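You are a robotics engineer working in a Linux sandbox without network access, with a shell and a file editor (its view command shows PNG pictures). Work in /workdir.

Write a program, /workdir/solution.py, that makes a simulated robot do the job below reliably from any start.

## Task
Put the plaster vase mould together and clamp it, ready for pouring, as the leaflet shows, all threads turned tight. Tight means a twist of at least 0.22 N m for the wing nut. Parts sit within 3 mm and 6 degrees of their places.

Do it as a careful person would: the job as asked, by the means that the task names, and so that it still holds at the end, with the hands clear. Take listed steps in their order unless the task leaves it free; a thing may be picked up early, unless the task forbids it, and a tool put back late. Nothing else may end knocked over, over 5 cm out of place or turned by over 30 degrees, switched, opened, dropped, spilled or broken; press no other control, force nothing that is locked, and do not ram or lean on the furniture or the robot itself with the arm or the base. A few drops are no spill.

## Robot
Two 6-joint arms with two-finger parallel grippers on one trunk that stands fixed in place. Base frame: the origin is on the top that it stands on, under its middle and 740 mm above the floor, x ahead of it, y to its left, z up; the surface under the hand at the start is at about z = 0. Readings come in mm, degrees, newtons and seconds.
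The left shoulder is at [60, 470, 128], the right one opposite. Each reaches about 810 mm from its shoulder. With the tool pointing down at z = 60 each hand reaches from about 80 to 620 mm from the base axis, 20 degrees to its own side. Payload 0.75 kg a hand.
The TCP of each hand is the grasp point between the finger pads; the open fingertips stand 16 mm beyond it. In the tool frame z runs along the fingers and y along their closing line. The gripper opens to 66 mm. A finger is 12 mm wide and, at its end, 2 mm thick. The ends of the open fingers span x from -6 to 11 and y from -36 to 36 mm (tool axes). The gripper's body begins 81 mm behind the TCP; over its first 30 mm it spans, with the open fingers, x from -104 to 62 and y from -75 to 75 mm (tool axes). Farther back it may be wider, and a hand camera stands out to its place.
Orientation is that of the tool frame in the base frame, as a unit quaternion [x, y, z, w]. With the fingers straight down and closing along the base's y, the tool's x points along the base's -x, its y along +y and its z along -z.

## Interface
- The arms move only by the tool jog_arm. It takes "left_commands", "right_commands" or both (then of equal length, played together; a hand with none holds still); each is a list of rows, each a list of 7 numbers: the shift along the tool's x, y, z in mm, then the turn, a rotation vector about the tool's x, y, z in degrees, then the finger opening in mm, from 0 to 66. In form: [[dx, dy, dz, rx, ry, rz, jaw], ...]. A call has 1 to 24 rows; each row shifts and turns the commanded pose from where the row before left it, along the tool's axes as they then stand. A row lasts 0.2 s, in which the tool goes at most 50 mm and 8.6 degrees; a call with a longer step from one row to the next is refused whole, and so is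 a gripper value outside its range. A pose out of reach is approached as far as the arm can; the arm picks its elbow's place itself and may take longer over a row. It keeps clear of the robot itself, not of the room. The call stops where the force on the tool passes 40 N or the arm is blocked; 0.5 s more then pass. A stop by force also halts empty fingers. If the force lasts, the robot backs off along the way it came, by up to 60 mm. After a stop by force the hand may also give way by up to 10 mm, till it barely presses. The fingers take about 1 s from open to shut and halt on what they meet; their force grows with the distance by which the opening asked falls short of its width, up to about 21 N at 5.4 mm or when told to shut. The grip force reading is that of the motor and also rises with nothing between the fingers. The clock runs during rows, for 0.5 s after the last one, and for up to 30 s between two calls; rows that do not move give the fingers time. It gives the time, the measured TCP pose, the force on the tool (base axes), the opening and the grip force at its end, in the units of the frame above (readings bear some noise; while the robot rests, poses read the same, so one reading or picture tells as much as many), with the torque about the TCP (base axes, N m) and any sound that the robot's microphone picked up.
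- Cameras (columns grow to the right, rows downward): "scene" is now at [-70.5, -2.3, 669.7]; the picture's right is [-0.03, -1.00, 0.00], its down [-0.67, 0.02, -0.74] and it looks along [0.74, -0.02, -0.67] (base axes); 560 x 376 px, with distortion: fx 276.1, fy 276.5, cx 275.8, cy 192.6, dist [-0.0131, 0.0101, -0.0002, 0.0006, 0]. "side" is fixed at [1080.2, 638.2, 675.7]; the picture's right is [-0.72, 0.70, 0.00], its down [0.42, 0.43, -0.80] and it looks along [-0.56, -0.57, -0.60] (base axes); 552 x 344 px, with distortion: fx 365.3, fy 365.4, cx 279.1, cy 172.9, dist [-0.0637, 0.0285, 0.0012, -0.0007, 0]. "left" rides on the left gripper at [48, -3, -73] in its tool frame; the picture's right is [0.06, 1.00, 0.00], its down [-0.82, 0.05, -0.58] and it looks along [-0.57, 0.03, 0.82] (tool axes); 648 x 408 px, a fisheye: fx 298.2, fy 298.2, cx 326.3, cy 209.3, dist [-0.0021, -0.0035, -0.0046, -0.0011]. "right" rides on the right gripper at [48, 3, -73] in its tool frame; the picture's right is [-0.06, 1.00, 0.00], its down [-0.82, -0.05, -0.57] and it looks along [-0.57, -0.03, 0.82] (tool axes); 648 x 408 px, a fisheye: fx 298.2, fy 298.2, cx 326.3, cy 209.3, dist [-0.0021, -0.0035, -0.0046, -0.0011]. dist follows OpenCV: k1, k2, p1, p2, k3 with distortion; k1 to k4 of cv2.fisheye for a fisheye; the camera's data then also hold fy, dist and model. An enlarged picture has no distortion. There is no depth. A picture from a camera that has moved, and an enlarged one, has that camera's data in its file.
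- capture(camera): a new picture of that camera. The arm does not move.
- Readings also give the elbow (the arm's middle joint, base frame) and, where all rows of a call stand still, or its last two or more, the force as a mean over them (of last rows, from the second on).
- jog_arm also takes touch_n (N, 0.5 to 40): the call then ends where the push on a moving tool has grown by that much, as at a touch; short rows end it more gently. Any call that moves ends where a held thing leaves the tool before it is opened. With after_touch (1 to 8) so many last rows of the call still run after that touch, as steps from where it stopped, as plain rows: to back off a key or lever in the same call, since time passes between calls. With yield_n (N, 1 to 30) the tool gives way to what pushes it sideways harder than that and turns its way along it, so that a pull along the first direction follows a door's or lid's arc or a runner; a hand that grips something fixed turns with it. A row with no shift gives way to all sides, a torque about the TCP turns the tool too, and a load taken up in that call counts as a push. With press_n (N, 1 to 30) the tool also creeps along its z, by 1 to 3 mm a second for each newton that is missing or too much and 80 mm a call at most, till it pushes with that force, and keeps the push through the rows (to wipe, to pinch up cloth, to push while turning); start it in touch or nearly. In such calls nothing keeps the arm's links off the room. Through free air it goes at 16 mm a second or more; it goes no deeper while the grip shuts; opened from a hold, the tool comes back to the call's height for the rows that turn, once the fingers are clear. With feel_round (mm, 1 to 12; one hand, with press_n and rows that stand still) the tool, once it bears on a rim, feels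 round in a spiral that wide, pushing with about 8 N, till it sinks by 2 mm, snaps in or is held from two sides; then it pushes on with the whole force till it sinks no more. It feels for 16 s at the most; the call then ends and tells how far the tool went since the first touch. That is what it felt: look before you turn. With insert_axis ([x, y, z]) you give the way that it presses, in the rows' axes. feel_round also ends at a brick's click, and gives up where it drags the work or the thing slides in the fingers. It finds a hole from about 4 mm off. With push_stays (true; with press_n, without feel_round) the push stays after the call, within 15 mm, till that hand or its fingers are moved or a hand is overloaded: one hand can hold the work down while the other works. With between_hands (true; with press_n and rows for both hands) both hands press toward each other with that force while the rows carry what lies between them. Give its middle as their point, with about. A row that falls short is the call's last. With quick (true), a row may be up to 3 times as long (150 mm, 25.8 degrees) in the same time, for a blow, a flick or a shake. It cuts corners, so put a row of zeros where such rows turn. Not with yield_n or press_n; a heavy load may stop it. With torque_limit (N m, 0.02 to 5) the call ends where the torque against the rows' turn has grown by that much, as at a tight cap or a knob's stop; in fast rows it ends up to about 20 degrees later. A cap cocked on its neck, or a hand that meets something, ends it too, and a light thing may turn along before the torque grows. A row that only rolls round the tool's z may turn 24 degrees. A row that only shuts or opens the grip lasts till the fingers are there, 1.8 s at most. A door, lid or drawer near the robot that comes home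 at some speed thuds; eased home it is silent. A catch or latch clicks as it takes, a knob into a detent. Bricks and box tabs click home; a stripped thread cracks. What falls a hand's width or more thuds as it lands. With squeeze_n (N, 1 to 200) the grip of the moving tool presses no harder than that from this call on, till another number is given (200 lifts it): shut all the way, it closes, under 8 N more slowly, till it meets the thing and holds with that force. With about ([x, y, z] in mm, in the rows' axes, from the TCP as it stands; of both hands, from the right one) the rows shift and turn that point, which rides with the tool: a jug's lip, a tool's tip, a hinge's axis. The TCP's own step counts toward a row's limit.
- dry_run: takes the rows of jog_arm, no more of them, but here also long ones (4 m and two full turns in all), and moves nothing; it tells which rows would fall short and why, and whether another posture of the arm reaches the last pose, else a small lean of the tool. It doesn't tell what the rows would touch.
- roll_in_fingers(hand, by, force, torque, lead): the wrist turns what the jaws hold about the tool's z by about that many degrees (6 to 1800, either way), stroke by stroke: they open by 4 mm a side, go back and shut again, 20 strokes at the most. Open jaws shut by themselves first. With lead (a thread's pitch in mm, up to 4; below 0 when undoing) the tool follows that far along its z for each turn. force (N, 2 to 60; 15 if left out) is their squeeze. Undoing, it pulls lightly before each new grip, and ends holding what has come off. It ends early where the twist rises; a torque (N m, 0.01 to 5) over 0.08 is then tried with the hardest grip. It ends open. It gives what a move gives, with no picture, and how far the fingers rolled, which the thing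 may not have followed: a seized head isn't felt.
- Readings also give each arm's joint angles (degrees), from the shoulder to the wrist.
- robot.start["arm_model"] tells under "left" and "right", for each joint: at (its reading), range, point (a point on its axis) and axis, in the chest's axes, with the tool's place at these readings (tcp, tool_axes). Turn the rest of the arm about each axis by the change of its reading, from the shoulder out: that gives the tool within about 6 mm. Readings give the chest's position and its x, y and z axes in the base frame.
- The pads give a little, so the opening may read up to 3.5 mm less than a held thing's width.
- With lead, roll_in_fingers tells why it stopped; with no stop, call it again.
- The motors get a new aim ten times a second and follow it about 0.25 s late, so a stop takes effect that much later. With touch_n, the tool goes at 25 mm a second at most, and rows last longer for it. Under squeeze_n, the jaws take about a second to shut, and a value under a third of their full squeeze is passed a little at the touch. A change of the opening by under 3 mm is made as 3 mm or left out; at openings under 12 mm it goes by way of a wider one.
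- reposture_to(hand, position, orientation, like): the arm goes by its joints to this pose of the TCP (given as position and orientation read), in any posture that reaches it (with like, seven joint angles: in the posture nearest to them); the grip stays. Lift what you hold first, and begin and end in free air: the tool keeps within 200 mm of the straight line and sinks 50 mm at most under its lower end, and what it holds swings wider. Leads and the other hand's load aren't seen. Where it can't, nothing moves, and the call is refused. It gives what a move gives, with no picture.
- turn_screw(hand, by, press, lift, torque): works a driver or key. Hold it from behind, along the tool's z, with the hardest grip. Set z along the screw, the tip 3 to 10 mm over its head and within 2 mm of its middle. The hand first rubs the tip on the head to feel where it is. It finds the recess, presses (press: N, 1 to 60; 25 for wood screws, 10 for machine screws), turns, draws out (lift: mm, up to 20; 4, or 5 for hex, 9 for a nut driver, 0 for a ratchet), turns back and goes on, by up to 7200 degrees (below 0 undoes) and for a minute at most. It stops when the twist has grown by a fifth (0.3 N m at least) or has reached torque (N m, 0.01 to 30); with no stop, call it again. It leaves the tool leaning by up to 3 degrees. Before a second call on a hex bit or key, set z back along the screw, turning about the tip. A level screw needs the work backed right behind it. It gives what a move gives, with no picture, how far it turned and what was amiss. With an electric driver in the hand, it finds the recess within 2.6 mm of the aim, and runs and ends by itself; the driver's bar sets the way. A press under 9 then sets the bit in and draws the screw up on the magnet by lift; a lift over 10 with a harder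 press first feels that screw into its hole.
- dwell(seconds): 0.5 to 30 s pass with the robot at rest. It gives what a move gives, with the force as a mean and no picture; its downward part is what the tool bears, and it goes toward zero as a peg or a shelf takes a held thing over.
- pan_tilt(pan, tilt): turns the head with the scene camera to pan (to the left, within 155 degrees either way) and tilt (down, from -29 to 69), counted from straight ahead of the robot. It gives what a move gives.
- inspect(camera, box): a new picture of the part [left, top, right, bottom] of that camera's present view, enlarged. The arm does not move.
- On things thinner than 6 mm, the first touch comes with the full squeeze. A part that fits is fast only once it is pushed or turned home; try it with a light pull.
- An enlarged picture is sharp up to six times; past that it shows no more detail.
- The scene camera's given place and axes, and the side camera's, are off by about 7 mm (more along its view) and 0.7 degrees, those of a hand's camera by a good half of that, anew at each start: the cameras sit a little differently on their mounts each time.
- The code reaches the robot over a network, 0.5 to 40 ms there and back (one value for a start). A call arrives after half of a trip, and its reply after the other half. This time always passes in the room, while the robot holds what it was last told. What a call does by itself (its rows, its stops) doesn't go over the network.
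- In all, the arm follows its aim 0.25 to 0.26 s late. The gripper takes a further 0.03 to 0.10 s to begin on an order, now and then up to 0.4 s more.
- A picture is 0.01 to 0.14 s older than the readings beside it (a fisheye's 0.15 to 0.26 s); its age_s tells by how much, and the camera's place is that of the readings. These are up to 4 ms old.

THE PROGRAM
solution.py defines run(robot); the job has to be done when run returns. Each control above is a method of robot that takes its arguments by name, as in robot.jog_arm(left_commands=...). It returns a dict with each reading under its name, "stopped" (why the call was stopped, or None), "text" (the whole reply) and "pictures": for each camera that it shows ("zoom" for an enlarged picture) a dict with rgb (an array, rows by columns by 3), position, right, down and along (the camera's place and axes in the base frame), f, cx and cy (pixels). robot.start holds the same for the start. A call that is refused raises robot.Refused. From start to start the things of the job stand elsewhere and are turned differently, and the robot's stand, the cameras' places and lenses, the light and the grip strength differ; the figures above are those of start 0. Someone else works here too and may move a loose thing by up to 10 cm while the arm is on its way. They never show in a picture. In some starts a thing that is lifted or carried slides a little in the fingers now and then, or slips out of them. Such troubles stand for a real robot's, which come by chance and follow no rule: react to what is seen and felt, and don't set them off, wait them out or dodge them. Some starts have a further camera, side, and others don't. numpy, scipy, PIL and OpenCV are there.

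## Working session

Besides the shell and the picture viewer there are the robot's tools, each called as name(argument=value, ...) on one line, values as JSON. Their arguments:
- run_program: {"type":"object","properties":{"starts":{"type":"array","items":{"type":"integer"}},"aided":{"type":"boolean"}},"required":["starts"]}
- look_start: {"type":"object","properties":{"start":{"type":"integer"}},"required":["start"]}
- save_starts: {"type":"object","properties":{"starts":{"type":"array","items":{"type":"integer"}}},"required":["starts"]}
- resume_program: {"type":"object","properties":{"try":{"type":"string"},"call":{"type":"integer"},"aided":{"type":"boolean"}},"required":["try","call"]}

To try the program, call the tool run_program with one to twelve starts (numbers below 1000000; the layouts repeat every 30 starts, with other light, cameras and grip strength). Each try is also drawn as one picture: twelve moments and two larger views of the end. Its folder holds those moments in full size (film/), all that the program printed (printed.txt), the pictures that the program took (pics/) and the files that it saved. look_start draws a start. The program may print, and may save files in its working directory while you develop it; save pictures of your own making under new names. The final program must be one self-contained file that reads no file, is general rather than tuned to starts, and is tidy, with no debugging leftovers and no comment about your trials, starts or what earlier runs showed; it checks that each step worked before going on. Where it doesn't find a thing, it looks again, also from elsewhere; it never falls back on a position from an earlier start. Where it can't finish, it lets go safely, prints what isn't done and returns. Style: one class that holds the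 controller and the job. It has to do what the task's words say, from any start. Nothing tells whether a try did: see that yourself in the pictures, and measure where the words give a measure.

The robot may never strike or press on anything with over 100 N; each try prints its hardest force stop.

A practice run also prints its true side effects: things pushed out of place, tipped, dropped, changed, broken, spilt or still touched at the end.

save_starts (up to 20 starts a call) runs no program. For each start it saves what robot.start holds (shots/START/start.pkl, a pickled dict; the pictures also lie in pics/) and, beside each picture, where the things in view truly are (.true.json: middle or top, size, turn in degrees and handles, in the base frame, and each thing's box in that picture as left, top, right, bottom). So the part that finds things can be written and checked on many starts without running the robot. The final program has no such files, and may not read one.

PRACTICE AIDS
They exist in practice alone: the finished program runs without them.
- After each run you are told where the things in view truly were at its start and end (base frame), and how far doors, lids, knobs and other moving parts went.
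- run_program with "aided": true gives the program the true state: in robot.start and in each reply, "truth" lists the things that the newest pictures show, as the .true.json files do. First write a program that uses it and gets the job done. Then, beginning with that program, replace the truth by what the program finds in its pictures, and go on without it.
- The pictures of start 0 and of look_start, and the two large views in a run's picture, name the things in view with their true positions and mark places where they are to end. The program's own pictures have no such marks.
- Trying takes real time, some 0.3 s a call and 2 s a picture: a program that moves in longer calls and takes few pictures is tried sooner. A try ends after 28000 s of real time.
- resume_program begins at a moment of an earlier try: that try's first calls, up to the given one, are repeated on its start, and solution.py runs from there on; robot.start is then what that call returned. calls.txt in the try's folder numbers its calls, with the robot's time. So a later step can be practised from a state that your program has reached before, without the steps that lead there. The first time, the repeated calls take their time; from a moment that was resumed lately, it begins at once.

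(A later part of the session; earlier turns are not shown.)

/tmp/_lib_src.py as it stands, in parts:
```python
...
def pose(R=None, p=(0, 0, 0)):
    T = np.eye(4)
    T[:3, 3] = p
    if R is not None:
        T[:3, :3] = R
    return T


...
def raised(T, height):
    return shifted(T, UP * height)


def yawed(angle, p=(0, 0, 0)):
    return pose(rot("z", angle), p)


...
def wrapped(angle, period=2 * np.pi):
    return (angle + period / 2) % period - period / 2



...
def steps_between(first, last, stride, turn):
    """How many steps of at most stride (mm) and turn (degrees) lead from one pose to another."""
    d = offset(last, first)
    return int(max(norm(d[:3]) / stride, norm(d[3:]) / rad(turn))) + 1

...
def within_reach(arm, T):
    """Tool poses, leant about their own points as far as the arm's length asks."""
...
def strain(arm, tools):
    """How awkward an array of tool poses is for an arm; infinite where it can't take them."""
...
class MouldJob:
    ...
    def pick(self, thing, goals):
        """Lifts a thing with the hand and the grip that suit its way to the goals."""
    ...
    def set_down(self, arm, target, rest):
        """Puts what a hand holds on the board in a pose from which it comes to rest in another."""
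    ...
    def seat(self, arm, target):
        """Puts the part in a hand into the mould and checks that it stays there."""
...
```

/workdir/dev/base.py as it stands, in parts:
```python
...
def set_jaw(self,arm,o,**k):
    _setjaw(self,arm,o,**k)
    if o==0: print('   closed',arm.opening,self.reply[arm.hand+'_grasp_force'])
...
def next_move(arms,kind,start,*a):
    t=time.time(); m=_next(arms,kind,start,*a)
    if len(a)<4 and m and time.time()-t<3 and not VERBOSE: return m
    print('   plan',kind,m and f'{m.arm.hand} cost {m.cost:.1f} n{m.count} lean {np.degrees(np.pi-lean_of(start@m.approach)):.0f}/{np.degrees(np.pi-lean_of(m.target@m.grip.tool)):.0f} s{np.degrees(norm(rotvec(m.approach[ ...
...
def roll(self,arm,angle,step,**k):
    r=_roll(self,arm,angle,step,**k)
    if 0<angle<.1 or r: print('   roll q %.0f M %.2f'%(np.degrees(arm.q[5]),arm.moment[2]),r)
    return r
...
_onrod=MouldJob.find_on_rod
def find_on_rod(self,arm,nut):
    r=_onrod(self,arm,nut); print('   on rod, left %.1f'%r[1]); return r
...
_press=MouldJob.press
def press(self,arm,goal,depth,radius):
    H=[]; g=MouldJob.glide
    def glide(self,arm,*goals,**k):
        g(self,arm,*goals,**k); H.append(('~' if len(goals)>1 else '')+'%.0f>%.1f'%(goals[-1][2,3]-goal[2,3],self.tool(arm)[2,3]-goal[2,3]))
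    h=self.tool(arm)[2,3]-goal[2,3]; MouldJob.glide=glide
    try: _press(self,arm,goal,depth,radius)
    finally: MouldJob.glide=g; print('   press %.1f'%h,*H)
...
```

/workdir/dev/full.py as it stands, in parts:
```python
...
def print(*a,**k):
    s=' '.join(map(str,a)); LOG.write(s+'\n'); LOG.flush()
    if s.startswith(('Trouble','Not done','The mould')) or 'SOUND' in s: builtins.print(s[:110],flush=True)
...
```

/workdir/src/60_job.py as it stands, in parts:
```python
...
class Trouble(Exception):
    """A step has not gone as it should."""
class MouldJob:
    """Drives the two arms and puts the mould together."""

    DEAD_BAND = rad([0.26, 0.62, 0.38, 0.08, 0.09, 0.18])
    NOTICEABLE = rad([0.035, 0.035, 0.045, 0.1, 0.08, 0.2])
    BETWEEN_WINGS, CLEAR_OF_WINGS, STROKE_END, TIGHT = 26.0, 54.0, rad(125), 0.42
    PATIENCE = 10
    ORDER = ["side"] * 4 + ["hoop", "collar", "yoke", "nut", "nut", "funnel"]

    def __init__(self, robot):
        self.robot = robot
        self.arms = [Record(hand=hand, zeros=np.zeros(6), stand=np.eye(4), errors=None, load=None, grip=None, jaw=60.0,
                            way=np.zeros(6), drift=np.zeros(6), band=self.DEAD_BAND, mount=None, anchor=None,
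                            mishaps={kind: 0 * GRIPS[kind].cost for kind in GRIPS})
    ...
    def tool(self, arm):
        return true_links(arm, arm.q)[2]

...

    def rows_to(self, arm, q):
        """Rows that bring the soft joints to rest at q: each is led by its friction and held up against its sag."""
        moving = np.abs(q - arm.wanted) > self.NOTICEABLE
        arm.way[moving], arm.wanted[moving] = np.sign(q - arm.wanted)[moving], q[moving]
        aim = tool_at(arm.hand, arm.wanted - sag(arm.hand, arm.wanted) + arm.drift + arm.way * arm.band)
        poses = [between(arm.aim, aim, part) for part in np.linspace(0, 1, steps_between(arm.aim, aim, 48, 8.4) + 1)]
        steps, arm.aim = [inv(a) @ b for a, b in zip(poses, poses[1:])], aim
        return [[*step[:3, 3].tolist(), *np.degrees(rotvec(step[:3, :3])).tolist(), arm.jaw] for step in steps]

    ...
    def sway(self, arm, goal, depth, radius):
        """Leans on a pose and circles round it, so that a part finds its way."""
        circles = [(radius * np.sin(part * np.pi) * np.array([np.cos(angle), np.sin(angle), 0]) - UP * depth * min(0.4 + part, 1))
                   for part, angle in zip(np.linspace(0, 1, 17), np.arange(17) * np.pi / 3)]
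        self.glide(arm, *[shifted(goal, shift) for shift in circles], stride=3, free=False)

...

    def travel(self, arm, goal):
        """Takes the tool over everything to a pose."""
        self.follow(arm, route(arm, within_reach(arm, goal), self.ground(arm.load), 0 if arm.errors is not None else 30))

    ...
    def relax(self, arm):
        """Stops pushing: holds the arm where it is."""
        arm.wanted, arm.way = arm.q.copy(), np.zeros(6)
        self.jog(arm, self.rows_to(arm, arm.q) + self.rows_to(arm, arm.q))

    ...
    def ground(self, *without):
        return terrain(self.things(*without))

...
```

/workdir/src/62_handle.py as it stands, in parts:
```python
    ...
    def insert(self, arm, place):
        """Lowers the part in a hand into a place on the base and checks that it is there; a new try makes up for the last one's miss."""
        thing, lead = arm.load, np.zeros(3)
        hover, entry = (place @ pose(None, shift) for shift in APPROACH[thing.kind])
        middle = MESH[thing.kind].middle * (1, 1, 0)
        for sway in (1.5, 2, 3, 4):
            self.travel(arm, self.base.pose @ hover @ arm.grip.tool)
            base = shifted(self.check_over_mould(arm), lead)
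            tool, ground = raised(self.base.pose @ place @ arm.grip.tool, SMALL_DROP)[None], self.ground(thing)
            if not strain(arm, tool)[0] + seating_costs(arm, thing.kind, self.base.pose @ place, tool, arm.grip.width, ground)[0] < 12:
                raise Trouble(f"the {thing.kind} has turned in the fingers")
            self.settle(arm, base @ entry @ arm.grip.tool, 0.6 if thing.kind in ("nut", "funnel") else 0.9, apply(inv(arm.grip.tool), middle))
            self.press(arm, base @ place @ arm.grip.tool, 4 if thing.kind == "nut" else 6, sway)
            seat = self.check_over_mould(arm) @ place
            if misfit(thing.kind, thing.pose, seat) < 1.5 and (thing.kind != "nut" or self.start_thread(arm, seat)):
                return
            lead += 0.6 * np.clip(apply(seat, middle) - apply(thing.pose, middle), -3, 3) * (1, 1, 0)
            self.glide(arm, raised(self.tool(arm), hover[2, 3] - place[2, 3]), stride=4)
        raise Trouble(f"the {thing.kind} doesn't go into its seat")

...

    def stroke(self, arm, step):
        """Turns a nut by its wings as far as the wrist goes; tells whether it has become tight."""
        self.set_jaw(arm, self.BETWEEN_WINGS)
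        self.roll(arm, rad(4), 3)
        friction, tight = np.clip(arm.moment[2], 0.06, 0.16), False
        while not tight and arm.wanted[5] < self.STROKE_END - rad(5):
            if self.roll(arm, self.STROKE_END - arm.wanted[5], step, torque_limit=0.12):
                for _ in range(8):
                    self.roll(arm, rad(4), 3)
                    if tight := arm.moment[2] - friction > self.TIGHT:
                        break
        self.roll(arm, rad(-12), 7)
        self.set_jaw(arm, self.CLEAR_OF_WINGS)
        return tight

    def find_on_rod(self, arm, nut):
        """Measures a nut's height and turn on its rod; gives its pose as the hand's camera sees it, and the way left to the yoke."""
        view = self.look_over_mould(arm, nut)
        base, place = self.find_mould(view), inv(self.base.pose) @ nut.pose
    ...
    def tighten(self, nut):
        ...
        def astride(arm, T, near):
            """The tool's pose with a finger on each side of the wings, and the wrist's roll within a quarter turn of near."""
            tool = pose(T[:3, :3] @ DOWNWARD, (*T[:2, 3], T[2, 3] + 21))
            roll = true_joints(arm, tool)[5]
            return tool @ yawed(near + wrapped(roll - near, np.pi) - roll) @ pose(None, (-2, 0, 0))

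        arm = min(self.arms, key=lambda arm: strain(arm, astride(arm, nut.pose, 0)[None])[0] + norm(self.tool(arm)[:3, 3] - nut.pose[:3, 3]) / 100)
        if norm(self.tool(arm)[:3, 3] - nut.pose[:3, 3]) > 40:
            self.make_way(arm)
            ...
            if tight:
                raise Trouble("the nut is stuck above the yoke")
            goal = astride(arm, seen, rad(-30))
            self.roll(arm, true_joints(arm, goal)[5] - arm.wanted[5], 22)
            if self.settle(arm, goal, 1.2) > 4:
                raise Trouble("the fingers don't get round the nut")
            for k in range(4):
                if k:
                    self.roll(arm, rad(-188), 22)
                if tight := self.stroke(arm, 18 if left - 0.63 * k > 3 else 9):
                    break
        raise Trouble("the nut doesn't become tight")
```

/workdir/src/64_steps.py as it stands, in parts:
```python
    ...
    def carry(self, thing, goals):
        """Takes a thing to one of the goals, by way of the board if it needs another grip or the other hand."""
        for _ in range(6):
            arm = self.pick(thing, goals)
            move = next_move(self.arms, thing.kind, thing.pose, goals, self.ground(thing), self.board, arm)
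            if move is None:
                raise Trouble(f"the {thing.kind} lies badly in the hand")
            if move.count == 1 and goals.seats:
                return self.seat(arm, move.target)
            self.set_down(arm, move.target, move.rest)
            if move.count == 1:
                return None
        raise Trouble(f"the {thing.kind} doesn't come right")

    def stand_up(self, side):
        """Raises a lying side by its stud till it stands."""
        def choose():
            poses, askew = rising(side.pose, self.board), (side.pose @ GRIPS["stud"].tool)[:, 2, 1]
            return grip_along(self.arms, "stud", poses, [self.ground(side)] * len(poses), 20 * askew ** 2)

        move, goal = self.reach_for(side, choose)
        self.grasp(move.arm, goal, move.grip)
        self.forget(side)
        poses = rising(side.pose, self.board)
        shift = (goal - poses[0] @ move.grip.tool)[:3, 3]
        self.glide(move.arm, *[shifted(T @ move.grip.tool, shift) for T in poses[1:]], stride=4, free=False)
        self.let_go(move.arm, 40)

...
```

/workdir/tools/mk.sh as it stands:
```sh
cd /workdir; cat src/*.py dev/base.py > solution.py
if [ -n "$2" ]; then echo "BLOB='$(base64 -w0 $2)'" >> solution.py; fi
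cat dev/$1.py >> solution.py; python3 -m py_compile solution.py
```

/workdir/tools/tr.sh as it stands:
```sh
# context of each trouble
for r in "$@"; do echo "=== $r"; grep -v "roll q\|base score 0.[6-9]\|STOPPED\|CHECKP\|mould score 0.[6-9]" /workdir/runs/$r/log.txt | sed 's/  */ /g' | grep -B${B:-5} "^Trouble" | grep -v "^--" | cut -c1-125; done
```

```bash
cd /workdir && python3 - <<'EOF'
import sys; sys.path.insert(0,'tools'); from ed import *
f='src/60_job.py'
sub(f,"26.0, 54.0, rad(125), 0.42","26.0, 54.0, rad(125), 0.55")
sub(f,"def rows_to(self, arm, q):","def rows_to(self, arm, q, stride=48):")
sub(f,"steps_between(arm.aim, aim, 48, 8.4)","steps_between(arm.aim, aim, stride, 8.4)")
sub(f,"self.rows_to(arm, arm.q) + self.rows_to(arm, arm.q))","self.rows_to(arm, arm.q, 3) + self.rows_to(arm, arm.q))")
cut(f,"    def press(self","    def travel(",'''    def press(self, arm, goal, radius):
        """Lowers the tool to a pose, never aiming far below where it has got to; tells whether it is nearly there."""
        height = lambda: self.tool(arm)[2, 3] - goal[2, 3]
        while (before := height()) > 3:
            stage = max(before - 8, -2)
            self.glide(arm, raised(goal, stage), stride=3, free=False)
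            if height() > max(stage + 3, 3):
                self.sway(arm, raised(goal, stage + 4), 4, radius)
                if height() > max(before - 2, 3):
                    return False
        return True

''')
f='src/62_handle.py'
sub(f,"for sway in (1.5, 2, 3, 4):","for radius in (1.5, 2, 3, 4):")
sub(f,"""            self.press(arm, base @ place @ arm.grip.tool, 4 if thing.kind == "nut" else 6, sway)
""","""            goal = base @ place @ arm.grip.tool
            if self.press(arm, goal, radius):  # the yoke is led by the rods and needs no rubbing on the plaster
                self.sway(arm, goal, *{"nut": (4, radius), "yoke": (2, 0)}.get(thing.kind, (6, radius)))
""")
cut(f,"    def stroke(self","    def find_on_rod(",'''    def stroke(self, arm, step):
        """Turns a nut by its wings, between loose fingers, as far as the wrist goes; tells whether it has met resistance."""
        self.set_jaw(arm, self.BETWEEN_WINGS)
        self.roll(arm, rad(4), 3)
        resisted = arm.moment[2] > 0.3 or self.roll(arm, self.STROKE_END - arm.wanted[5], step, torque_limit=0.12)
        self.roll(arm, rad(-15), 8)
        return resisted

    def pull_tight(self, arm):
        """Grips a nut and twists it in small steps; tells whether the twist has become great enough."""
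        self.set_jaw(arm, 0)
        for _ in range(12):
            self.roll(arm, rad(3.5), 3)
            if arm.moment[2] > self.TIGHT:
                return True
        return False

''')
sub(f,"""            return tool @ yawed(near + wrapped(roll - near, np.pi) - roll) @ pose(None, (-2, 0, 0))

        arm = min(self.arms, key=lambda arm: strain(arm, astride(arm, nut.pose, 0)[None])[0] + norm(self.tool(arm)[:3, 3] - nut.pose[:3, 3]) / 100)
""","""            return within_reach(arm, tool @ yawed(near + wrapped(roll - near, np.pi) - roll) @ pose(None, (-2, 0, 0)))

        arm = min(self.arms, key=lambda arm: strain(arm, astride(arm, nut.pose, 0)[None])[0] + norm(self.tool(arm)[:3, 3] - nut.pose[:3, 3]) / 100)
""")
cut(f,"""                    self.roll(arm, rad(-188), 22)""","""        raise Trouble("the nut doesn't become tight")""",'''                    self.roll(arm, rad(-185), 22)
                resisted = self.stroke(arm, 18 if left - 0.63 * k > 3 else 9)
                tight = resisted and self.pull_tight(arm)
                self.set_jaw(arm, self.CLEAR_OF_WINGS)
                if resisted:
                    self.glide(arm, raised(self.tool(arm), 20))
                    break
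''')
f='dev/base.py'
sub(f,"def press(self,arm,goal,depth,radius):","def press(self,arm,goal,radius):")
sub(f,"try: _press(self,arm,goal,depth,radius)","try: return _press(self,arm,goal,radius)")
sub(f,"print('   roll q %.0f M %.2f'%(np.degrees(arm.q[5]),arm.moment[2]),r)","print('   roll q %.0f M %.2f'%(np.degrees(arm.q[5]),arm.moment[2]),r,arm.opening,self.tool(arm)[:3,3])")
EOF
grep -n "Trouble" -B6 -A3 runs/057_start93/log.txt | cut -c1-190 | head -10; grep -n "fit_part nut" -A70 runs/057_start93/log.txt | grep "plan\|Trouble\|closed\|set_down" | cut -c1-170 | head -60
```

```text
265-   v87 nut score 0.86 share 0.93 moved [-9.4  2.4  0.4  0.3 -0.2 -3.7]
266-   closed 40.5 31.2
267-   v88 nut score 0.84 share 0.95 moved [-0.5 -0.1 -1.2  0.   0.6  0. ]
268-   plan nut left cost 19.4 n3 lean 23/4 s0 w41 at [ 0.  1. 30.] from [450. 226.] t0 r0 to [454. 224.  16.] t27 4.5s
269-[1056] set_down left  
270-   v89 nut score 0.86 share 0.96 moved [ 0.  -0.1 -0.2 -1.1  0.2 -0.5]
271:Trouble: the nut doesn't come right.
272-CHECKPOINT 10 call 708
273-   v90 mould score 0.75 share 0.48 moved [ 0.1 -0.4 -0.   0.  -0.   0.1]
274-[1084] fit_part nut
175-   plan nut left cost 0.9 n1 lean 0/0 s0 w17 at [ 1.  0. 18.] from [409. 231.] t0 r0 to [376.  77. 146.] t0 0.2s
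176-   plan nut left cost 17.7 n2 lean 36/16 s24 w12 at [-19.   9.  20.] from [641.  39.] t78 r-23 to [455. 160.  16.] t27 1.4s
177-   plan nut left cost 0.9 n1 lean 0/0 s0 w17 at [ 1.  0. 18.] from [409. 231.] t0 r0 to [376.  77. 146.] t0 0.2s
179-   closed 15.9 31.2
181-   plan nut left cost 0.1 n1 lean 1/1 s0 w17 at [ 2. -0. 20.] from [411. 230.] t0 r-0 to [376.  77. 146.] t0 0.0s
223-   plan nut left cost 26.0 n2 lean 36/16 s24 w12 at [-21.   4.  23.] from [641.  39.] t78 r-23 to [ 327. -110.   16.] t27 2.0s
224-   plan nut left cost 26.0 n2 lean 36/16 s24 w12 at [-21.   4.  23.] from [641.  39.] t78 r-23 to [ 327. -110.   16.] t27 2.1s
226-   plan nut left cost 30.3 n2 lean 40/16 s24 w12 at [-21.   4.  23.] from [645.  38.] t82 r-22 to [ 327. -110.   16.] t27 2.7s
229-   closed 14.1 31.1
233-   plan nut left cost 22.8 n3 lean 39/44 s0 w12 at [-26.   5.  19.] from [643.  38.] t81 r-23 to [588. 291.  16.] t27 2.8s
234-[869] set_down left  
236-   plan nut left cost 23.0 n3 lean 22/22 s0 w41 at [ 0.  1. 28.] from [593. 292.] t0 r0 to [550.  22.  12.] t0 2.5s
238-   closed 40.5 31.6
240-   plan nut left cost 19.4 n3 lean 22/4 s0 w41 at [-0.  2. 29.] from [587. 289.] t1 r-0 to [454. 224.  16.] t27 7.8s
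241-[908] set_down left  
243-   plan nut left cost 23.0 n3 lean 22/22 s0 w41 at [ 0.  1. 28.] from [458. 224.] t0 r0 to [550.  22.  12.] t0 4.7s
245-   closed 40.5 30.8
247-   plan nut left cost 19.4 n3 lean 23/4 s0 w41 at [ 0.  1. 29.] from [451. 225.] t1 r1 to [454. 224.  16.] t27 4.9s
248-[945] set_down left  
250-   plan nut left cost 23.0 n3 lean 22/22 s0 w41 at [ 0.  1. 28.] from [458. 224.] t0 r0 to [550.  22.  12.] t0 3.2s
252-   closed 40.5 30.8
254-   plan nut left cost 19.4 n3 lean 23/4 s0 w41 at [ 0.  1. 29.] from [450. 224.] t1 r1 to [454. 224.  16.] t27 3.8s
255-[981] set_down left  
257-   plan nut left cost 23.0 n3 lean 22/22 s0 w41 at [ 0.  1. 28.] from [458. 224.] t0 r0 to [550.  22.  12.] t0 3.0s
259-   closed 40.5 31.1
261-   plan nut left cost 19.4 n3 lean 23/4 s0 w41 at [ 0.  2. 29.] from [453. 224.] t1 r1 to [454. 224.  16.] t27 5.1s
262-[1018] set_down left  
264-   plan nut left cost 23.0 n3 lean 22/22 s0 w41 at [ 0.  1. 28.] from [458. 224.] t0 r0 to [550.  22.  12.] t0 5.2s
266-   closed 40.5 31.2
268-   plan nut left cost 19.4 n3 lean 23/4 s0 w41 at [ 0.  1. 30.] from [450. 226.] t0 r0 to [454. 224.  16.] t27 4.5s
269-[1056] set_down left  
271-Trouble: the nut doesn't come right.
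275-   plan nut left cost 23.5 n3 lean 45/45 s0 w41 at [ 0.  6. 27.] from [451. 224.] t0 r0 to [595. -23.  12.] t0 3.5s
276-   plan nut left cost 23.5 n3 lean 45/45 s0 w41 at [ 0.  6. 27.] from [451. 224.] t0 r0 to [595. -23.  12.] t0 4.0s
278-   closed 40.5 30.8
280-   plan nut left cost 20.7 n3 lean 45/31 s0 w41 at [ 0.  7. 28.] from [452. 224.] t1 r1 to [592.  19.  16.] t27 5.3s
281-[1112] set_down left  
283-   plan nut right cost 14.3 n2 lean 39/39 s0 w12 at [-21.   2.  23.] from [595.  22.] t0 r0 to [ 327. -160.   12.] t0 0.7s
285-   closed 11.4 30.6
287-   plan nut right cost 10.9 n2 lean 39/12 s0 w12 at [-21.   3.  24.] from [589.  19.] t1 r1 to [ 324. -384.   16.] t27 1.5s
288-[1165] set_down right  
290-   plan nut right cost 3.8 n1 lean 0/0 s0 w17 at [ 1.  0. 18.] from [ 328. -385.] t0 r0 to [430. -69. 146.] t0 0.2s
292-   closed 15.9 31.1
294-   plan nut right cost 3.2 n1 lean 0/0 s0 w17 at [ 1.  0. 19.] from [ 326. -384.] t0 r0 to [430. -69. 146.] t0 0.0s
335-   plan funnel left cost 1.6 n1 lean 14/15 s0 w54 at [-0. -0. 58.] from [420. 323.] t1 r0 to [403.   4. 121.] t0 1.1s
336-   plan funnel left cost 1.6 n1 lean 14/15 s0 w54 at [-0. -0. 58.] from [420. 323.] t1 r0 to [403.   4. 121.] t0 0.4s
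338-   closed 51.3 31.3
340-   plan funnel left cost 1.7 n1 lean 16/15 s0 w54 at [-0.  0. 58.] from [417. 321.] t1 r-1 to [403.   4. 121.] t0 0.1s
```

```bash
cd /workdir && python3 - <<'EOF'
import sys; sys.path.insert(0,'tools'); from ed import *
f='src/64_steps.py'
cut(f,"        for _ in range(6):\n            arm = self.pick","    def stand_up(",'''        left = np.inf
        while left > 1:
            arm = self.pick(thing, goals)
            move = next_move(self.arms, thing.kind, thing.pose, goals, self.ground(thing), self.board, arm)
            if move is None:
                raise Trouble(f"the {thing.kind} lies badly in the hand")
            if move.count == 1 and goals.seats:
                self.seat(arm, move.target)
            else:
                self.set_down(arm, move.target, move.rest)
            if move.count >= left:
                raise Trouble(f"the {thing.kind} gets no nearer to its place")
            left = move.count

''')
EOF
B=7 sh tools/tr.sh 057_start97 057_start98 057_start104 057_start106 057_start105 2>&1 | cut -c1-190 | head -120
```

```text
=== 057_start97
 v77 nut score 0.89 share 0.79 moved [-2.9 -2.1 -0.2 -2.2 -4.7 -9.6]
 plan nut left cost 20.1 n3 lean 16/58 s0 w12 at [16. 11. 17.] from [387. 151.] t91 r15 to [598. -29. 16.] t27 4.9s
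[948] set_down left 
 v78 nut score 0.85 share 0.77 moved [-0.2 -0.2 -0. 0.3 -0.2 1.9]
 plan nut right cost 11.2 n2 lean 33/33 s0 w12 at [-20. -5. 23.] from [597. -34.] t0 r0 to [ 332. -310. 12.] t0 0.3s
 v79 nut score 0.84 share 0.90 moved [-3.7 3.3 1.3 -1.5 -0.1 12.1]
 closed 0.0 24.1
Trouble: the fingers have not closed on the thing.
=== 057_start98
 misfit 0.15 [ 0.2 -0.2 0. -0.3 0.4 0.4]
 v49 side score 0.76 share 0.67 moved [-0.1 0.2 -0.6 0.1 0.2 -0.4]
 misfit 0.27 [-0. -0.4 -0.5 -0.1 -0.1 -0.4]
[535] fit_part hoop
 plan hoop left cost 4.4 n1 lean 30/30 s0 w12 at [ 0. 64. 19.] from [537. 176.] t0 r0 to [383. -14. 72.] t0 0.2s
 plan hoop left cost 4.4 n1 lean 30/30 s0 w12 at [ 0. 64. 19.] from [537. 176.] t0 r0 to [383. -14. 72.] t0 0.1s
 v51 hoop score 0.19 share 0.86 moved [21.4 -3.5 6.5 -0.3 0.4 3. ]
Trouble: the hoop isn't where it was.
 v98 nut score 0.78 share 0.92 moved [ -0.4 1.2 -0.5 -0.5 -0.9 -24.2]
 on rod, left 7.5
 v99 nut score 0.78 share 0.92 moved [ -0.4 0.7 -2.6 -0.7 -0.1 -22.8]
 on rod, left 4.9
 v100 nut score 0.79 share 0.91 moved [ -0.7 1. -1.7 -0.4 -0.5 -86. ]
 on rod, left 3.3
 v101 base score 0.09 share 0.04 moved [ 0.3 0.1 -0. 0. -0. 0. ]
Trouble: the mould isn't where it was.
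=== 057_start104
 v46 hoop score 0.81 share 0.45 moved [ 0.1 0.9 5.5 0.9 -3.1 1.1]
 plan hoop left cost 1.4 n1 lean 15/12 s0 w12 at [ 1. 67. 16.] from [533. 177.] t4 r-3 to [420. 10. 72.] t0 0.0s
 v47 hoop score 0.89 share 0.56 moved [-0. -0.1 -0.1 0.1 -0.7 -0.8]
 settle 3 calls, left [-0.8 0.3 -0.1]
 press 41.2 33>32.7 25>25.2 17>17.8 10>7.8 -0>-0.3 ~-6>-0.4
 v48 hoop score 0.38 share 0.06 moved [ 0.4 0.8 -0.2 2.3 -0.8 0.6]
 misfit 0.35 [-0.2 -0.9 0.1 -0.5 0.7 0.4]
Trouble: the hoop isn't seen to sit right.
 misfit 0.56 [-0.9 1. -1. 0.5 0.4 0.2]
 v56 hoop score 0.80 share 0.30 moved [ 0.5 0.1 -0.6 -0.2 0. -0.4]
 misfit 0.30 [-0.1 0.6 -0.6 -0. -0.2 -0.4]
[611] fit_part collar
 plan collar left cost 0.8 n1 lean 15/15 s0 w26 at [-25. -24. 20.] from [556. 365.] t0 r0 to [420. 10. 110.] t0 0.5s
 plan collar left cost 0.8 n1 lean 15/15 s0 w26 at [-25. -24. 20.] from [556. 365.] t0 r0 to [420. 10. 110.] t0 0.4s
 v58 collar score 0.11 share 0.83 moved [ 15. 0.2 -5.4 0.1 -0.1 -17.8]
Trouble: the collar isn't where it was.
=== 057_start106
 v4 base score 0.25 share 0.93 moved [17.4 24.8 -0.2 -0.8 1.5 7.1]
 v5 base score 0.22 share 0.95 moved [11.6 31.6 13.8 -0.8 -0.3 5.1]
 v6 base score 0.24 share 0.94 moved [27. -8.5 0.2 1.1 1.2 -2.7]
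 v7 base score 0.21 share 0.87 moved [26.5 -4. 12.4 1.9 0.5 5.9]
 v8 base score 0.18 share 0.91 moved [-31. -11.5 10.3 -2.4 0.3 -5.2]
 v9 base score 0.21 share 0.92 moved [15.5 28.1 13.4 -0.3 0.8 5. ]
 v10 base score 0.24 share 0.91 moved [ 27.2 -18.5 -13.1 -0.7 2.6 5.2]
Trouble: the left hand's camera doesn't find the base.
 plan side right cost 1.6 n1 lean 15/15 s0 w25 at [31. 17. 71.] from [ 588. -193.] t0 r0 to [382. 8. 40.] t0 0.1s
 plan side right cost 1.5 n1 lean 15/15 s0 w25 at [31. 17. 71.] from [ 515. -302.] t0 r0 to [382. 8. 40.] t0 0.2s
 plan side right cost 1.5 n1 lean 15/15 s0 w25 at [31. 17. 71.] from [ 515. -302.] t0 r0 to [382. 8. 40.] t0 0.2s
 v41 side score 0.72 share 0.77 moved [-0.2 0.3 0.8 -0. 0.1 -0. ]
 closed 25.8 32.9
 v42 side score 0.75 share 0.64 moved [ 0.6 -0.5 -0.4 0.5 -0.8 -0.4]
 plan side right cost 1.2 n1 lean 15/15 s0 w25 at [30. 16. 72.] from [ 513. -304.] t0 r-0 to [382. 8. 40.] t0 0.0s
Trouble: the right arm was stopped: stopped in row 4 (right hand): the held thing left the tool; the commanded pose is now th
 v86 nut score 0.74 share 0.67 moved [ 0.4 -0.4 1.1 -0.4 -4.1 -0.7]
 plan nut left cost 20.2 n3 lean 22/13 s0 w11 at [ 5. 10. 6.] from [561. 34.] t78 r-15 to [533. 100. 20.] t90 3.8s
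[1031] set_down left 
 v87 nut score 0.87 share 0.71 moved [ 0.5 -0.1 -1.2 3.5 5.5 1.2]
 plan nut right cost 13.8 n2 lean 59/13 s0 w12 at [20. 8. 21.] from [533. 100.] t90 r18 to [ 324. -376. 16.] t27 1.9s
 v88 nut score 0.80 share 0.91 moved [ 2.7 -8.4 -0. 0. 1. -4.7]
 closed 11.0 32.9
Trouble: the right arm was stopped: stopped in row 3 (right hand): the held thing left the tool; the commanded pose is now th
=== 057_start105
 misfit 0.40 [-0.8 0.7 0.3 0. -0.1 -0.1]
[271] fit_part side
 plan side right cost 2.8 n1 lean 22/22 s0 w26 at [ 32. -15. 69.] from [ 457. -369.] t0 r0 to [396. -7. 40.] t0 0.1s
 plan side right cost 3.8 n1 lean 8/8 s0 w25 at [ 30. -19. 71.] from [ 495. -216.] t0 r0 to [396. -7. 40.] t0 0.1s
 plan side right cost 2.8 n1 lean 22/22 s0 w26 at [ 32. -15. 69.] from [ 457. -369.] t0 r0 to [396. -7. 40.] t0 0.1s
 v27 side score 0.73 share 0.70 moved [ 1.3 1.1 2.3 -0. 0. 0.2]
 closed 26.2 32.9
Trouble: the right arm was stopped: stopped in row 6 (right hand): the held thing left the tool; the commanded pose is now th
[403] fit_part hoop
 plan hoop left cost 2.0 n1 lean 15/15 s0 w12 at [ 0. 62. 19.] from [529. 220.] t0 r0 to [396. -7. 72.] t0 0.2s
 plan hoop left cost 2.0 n1 lean 15/15 s0 w12 at [ 0. 62. 19.] from [529. 220.] t0 r0 to [396. -7. 72.] t0 0.2s
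 v41 hoop score 0.87 share 0.93 moved [-0.6 -1. -0.1 -0.1 0.1 -0.1]
 closed 12.9 33.1
 v42 hoop score 0.69 share 0.30 moved [-0.1 -0.2 -2.2 0. -0.1 -0.4]
 plan hoop left cost 0.8 n1 lean 15/15 s0 w12 at [-0. 62. 22.] from [529. 218.] t0 r-0 to [396. -7. 72.] t0 0.0s
Trouble: the left arm was stopped: stopped in row 9 (left hand): the held thing left the tool; the commanded pose is now the 
```

```bash
cd /workdir && sh tools/mk.sh full
```

```text
(no output)
```

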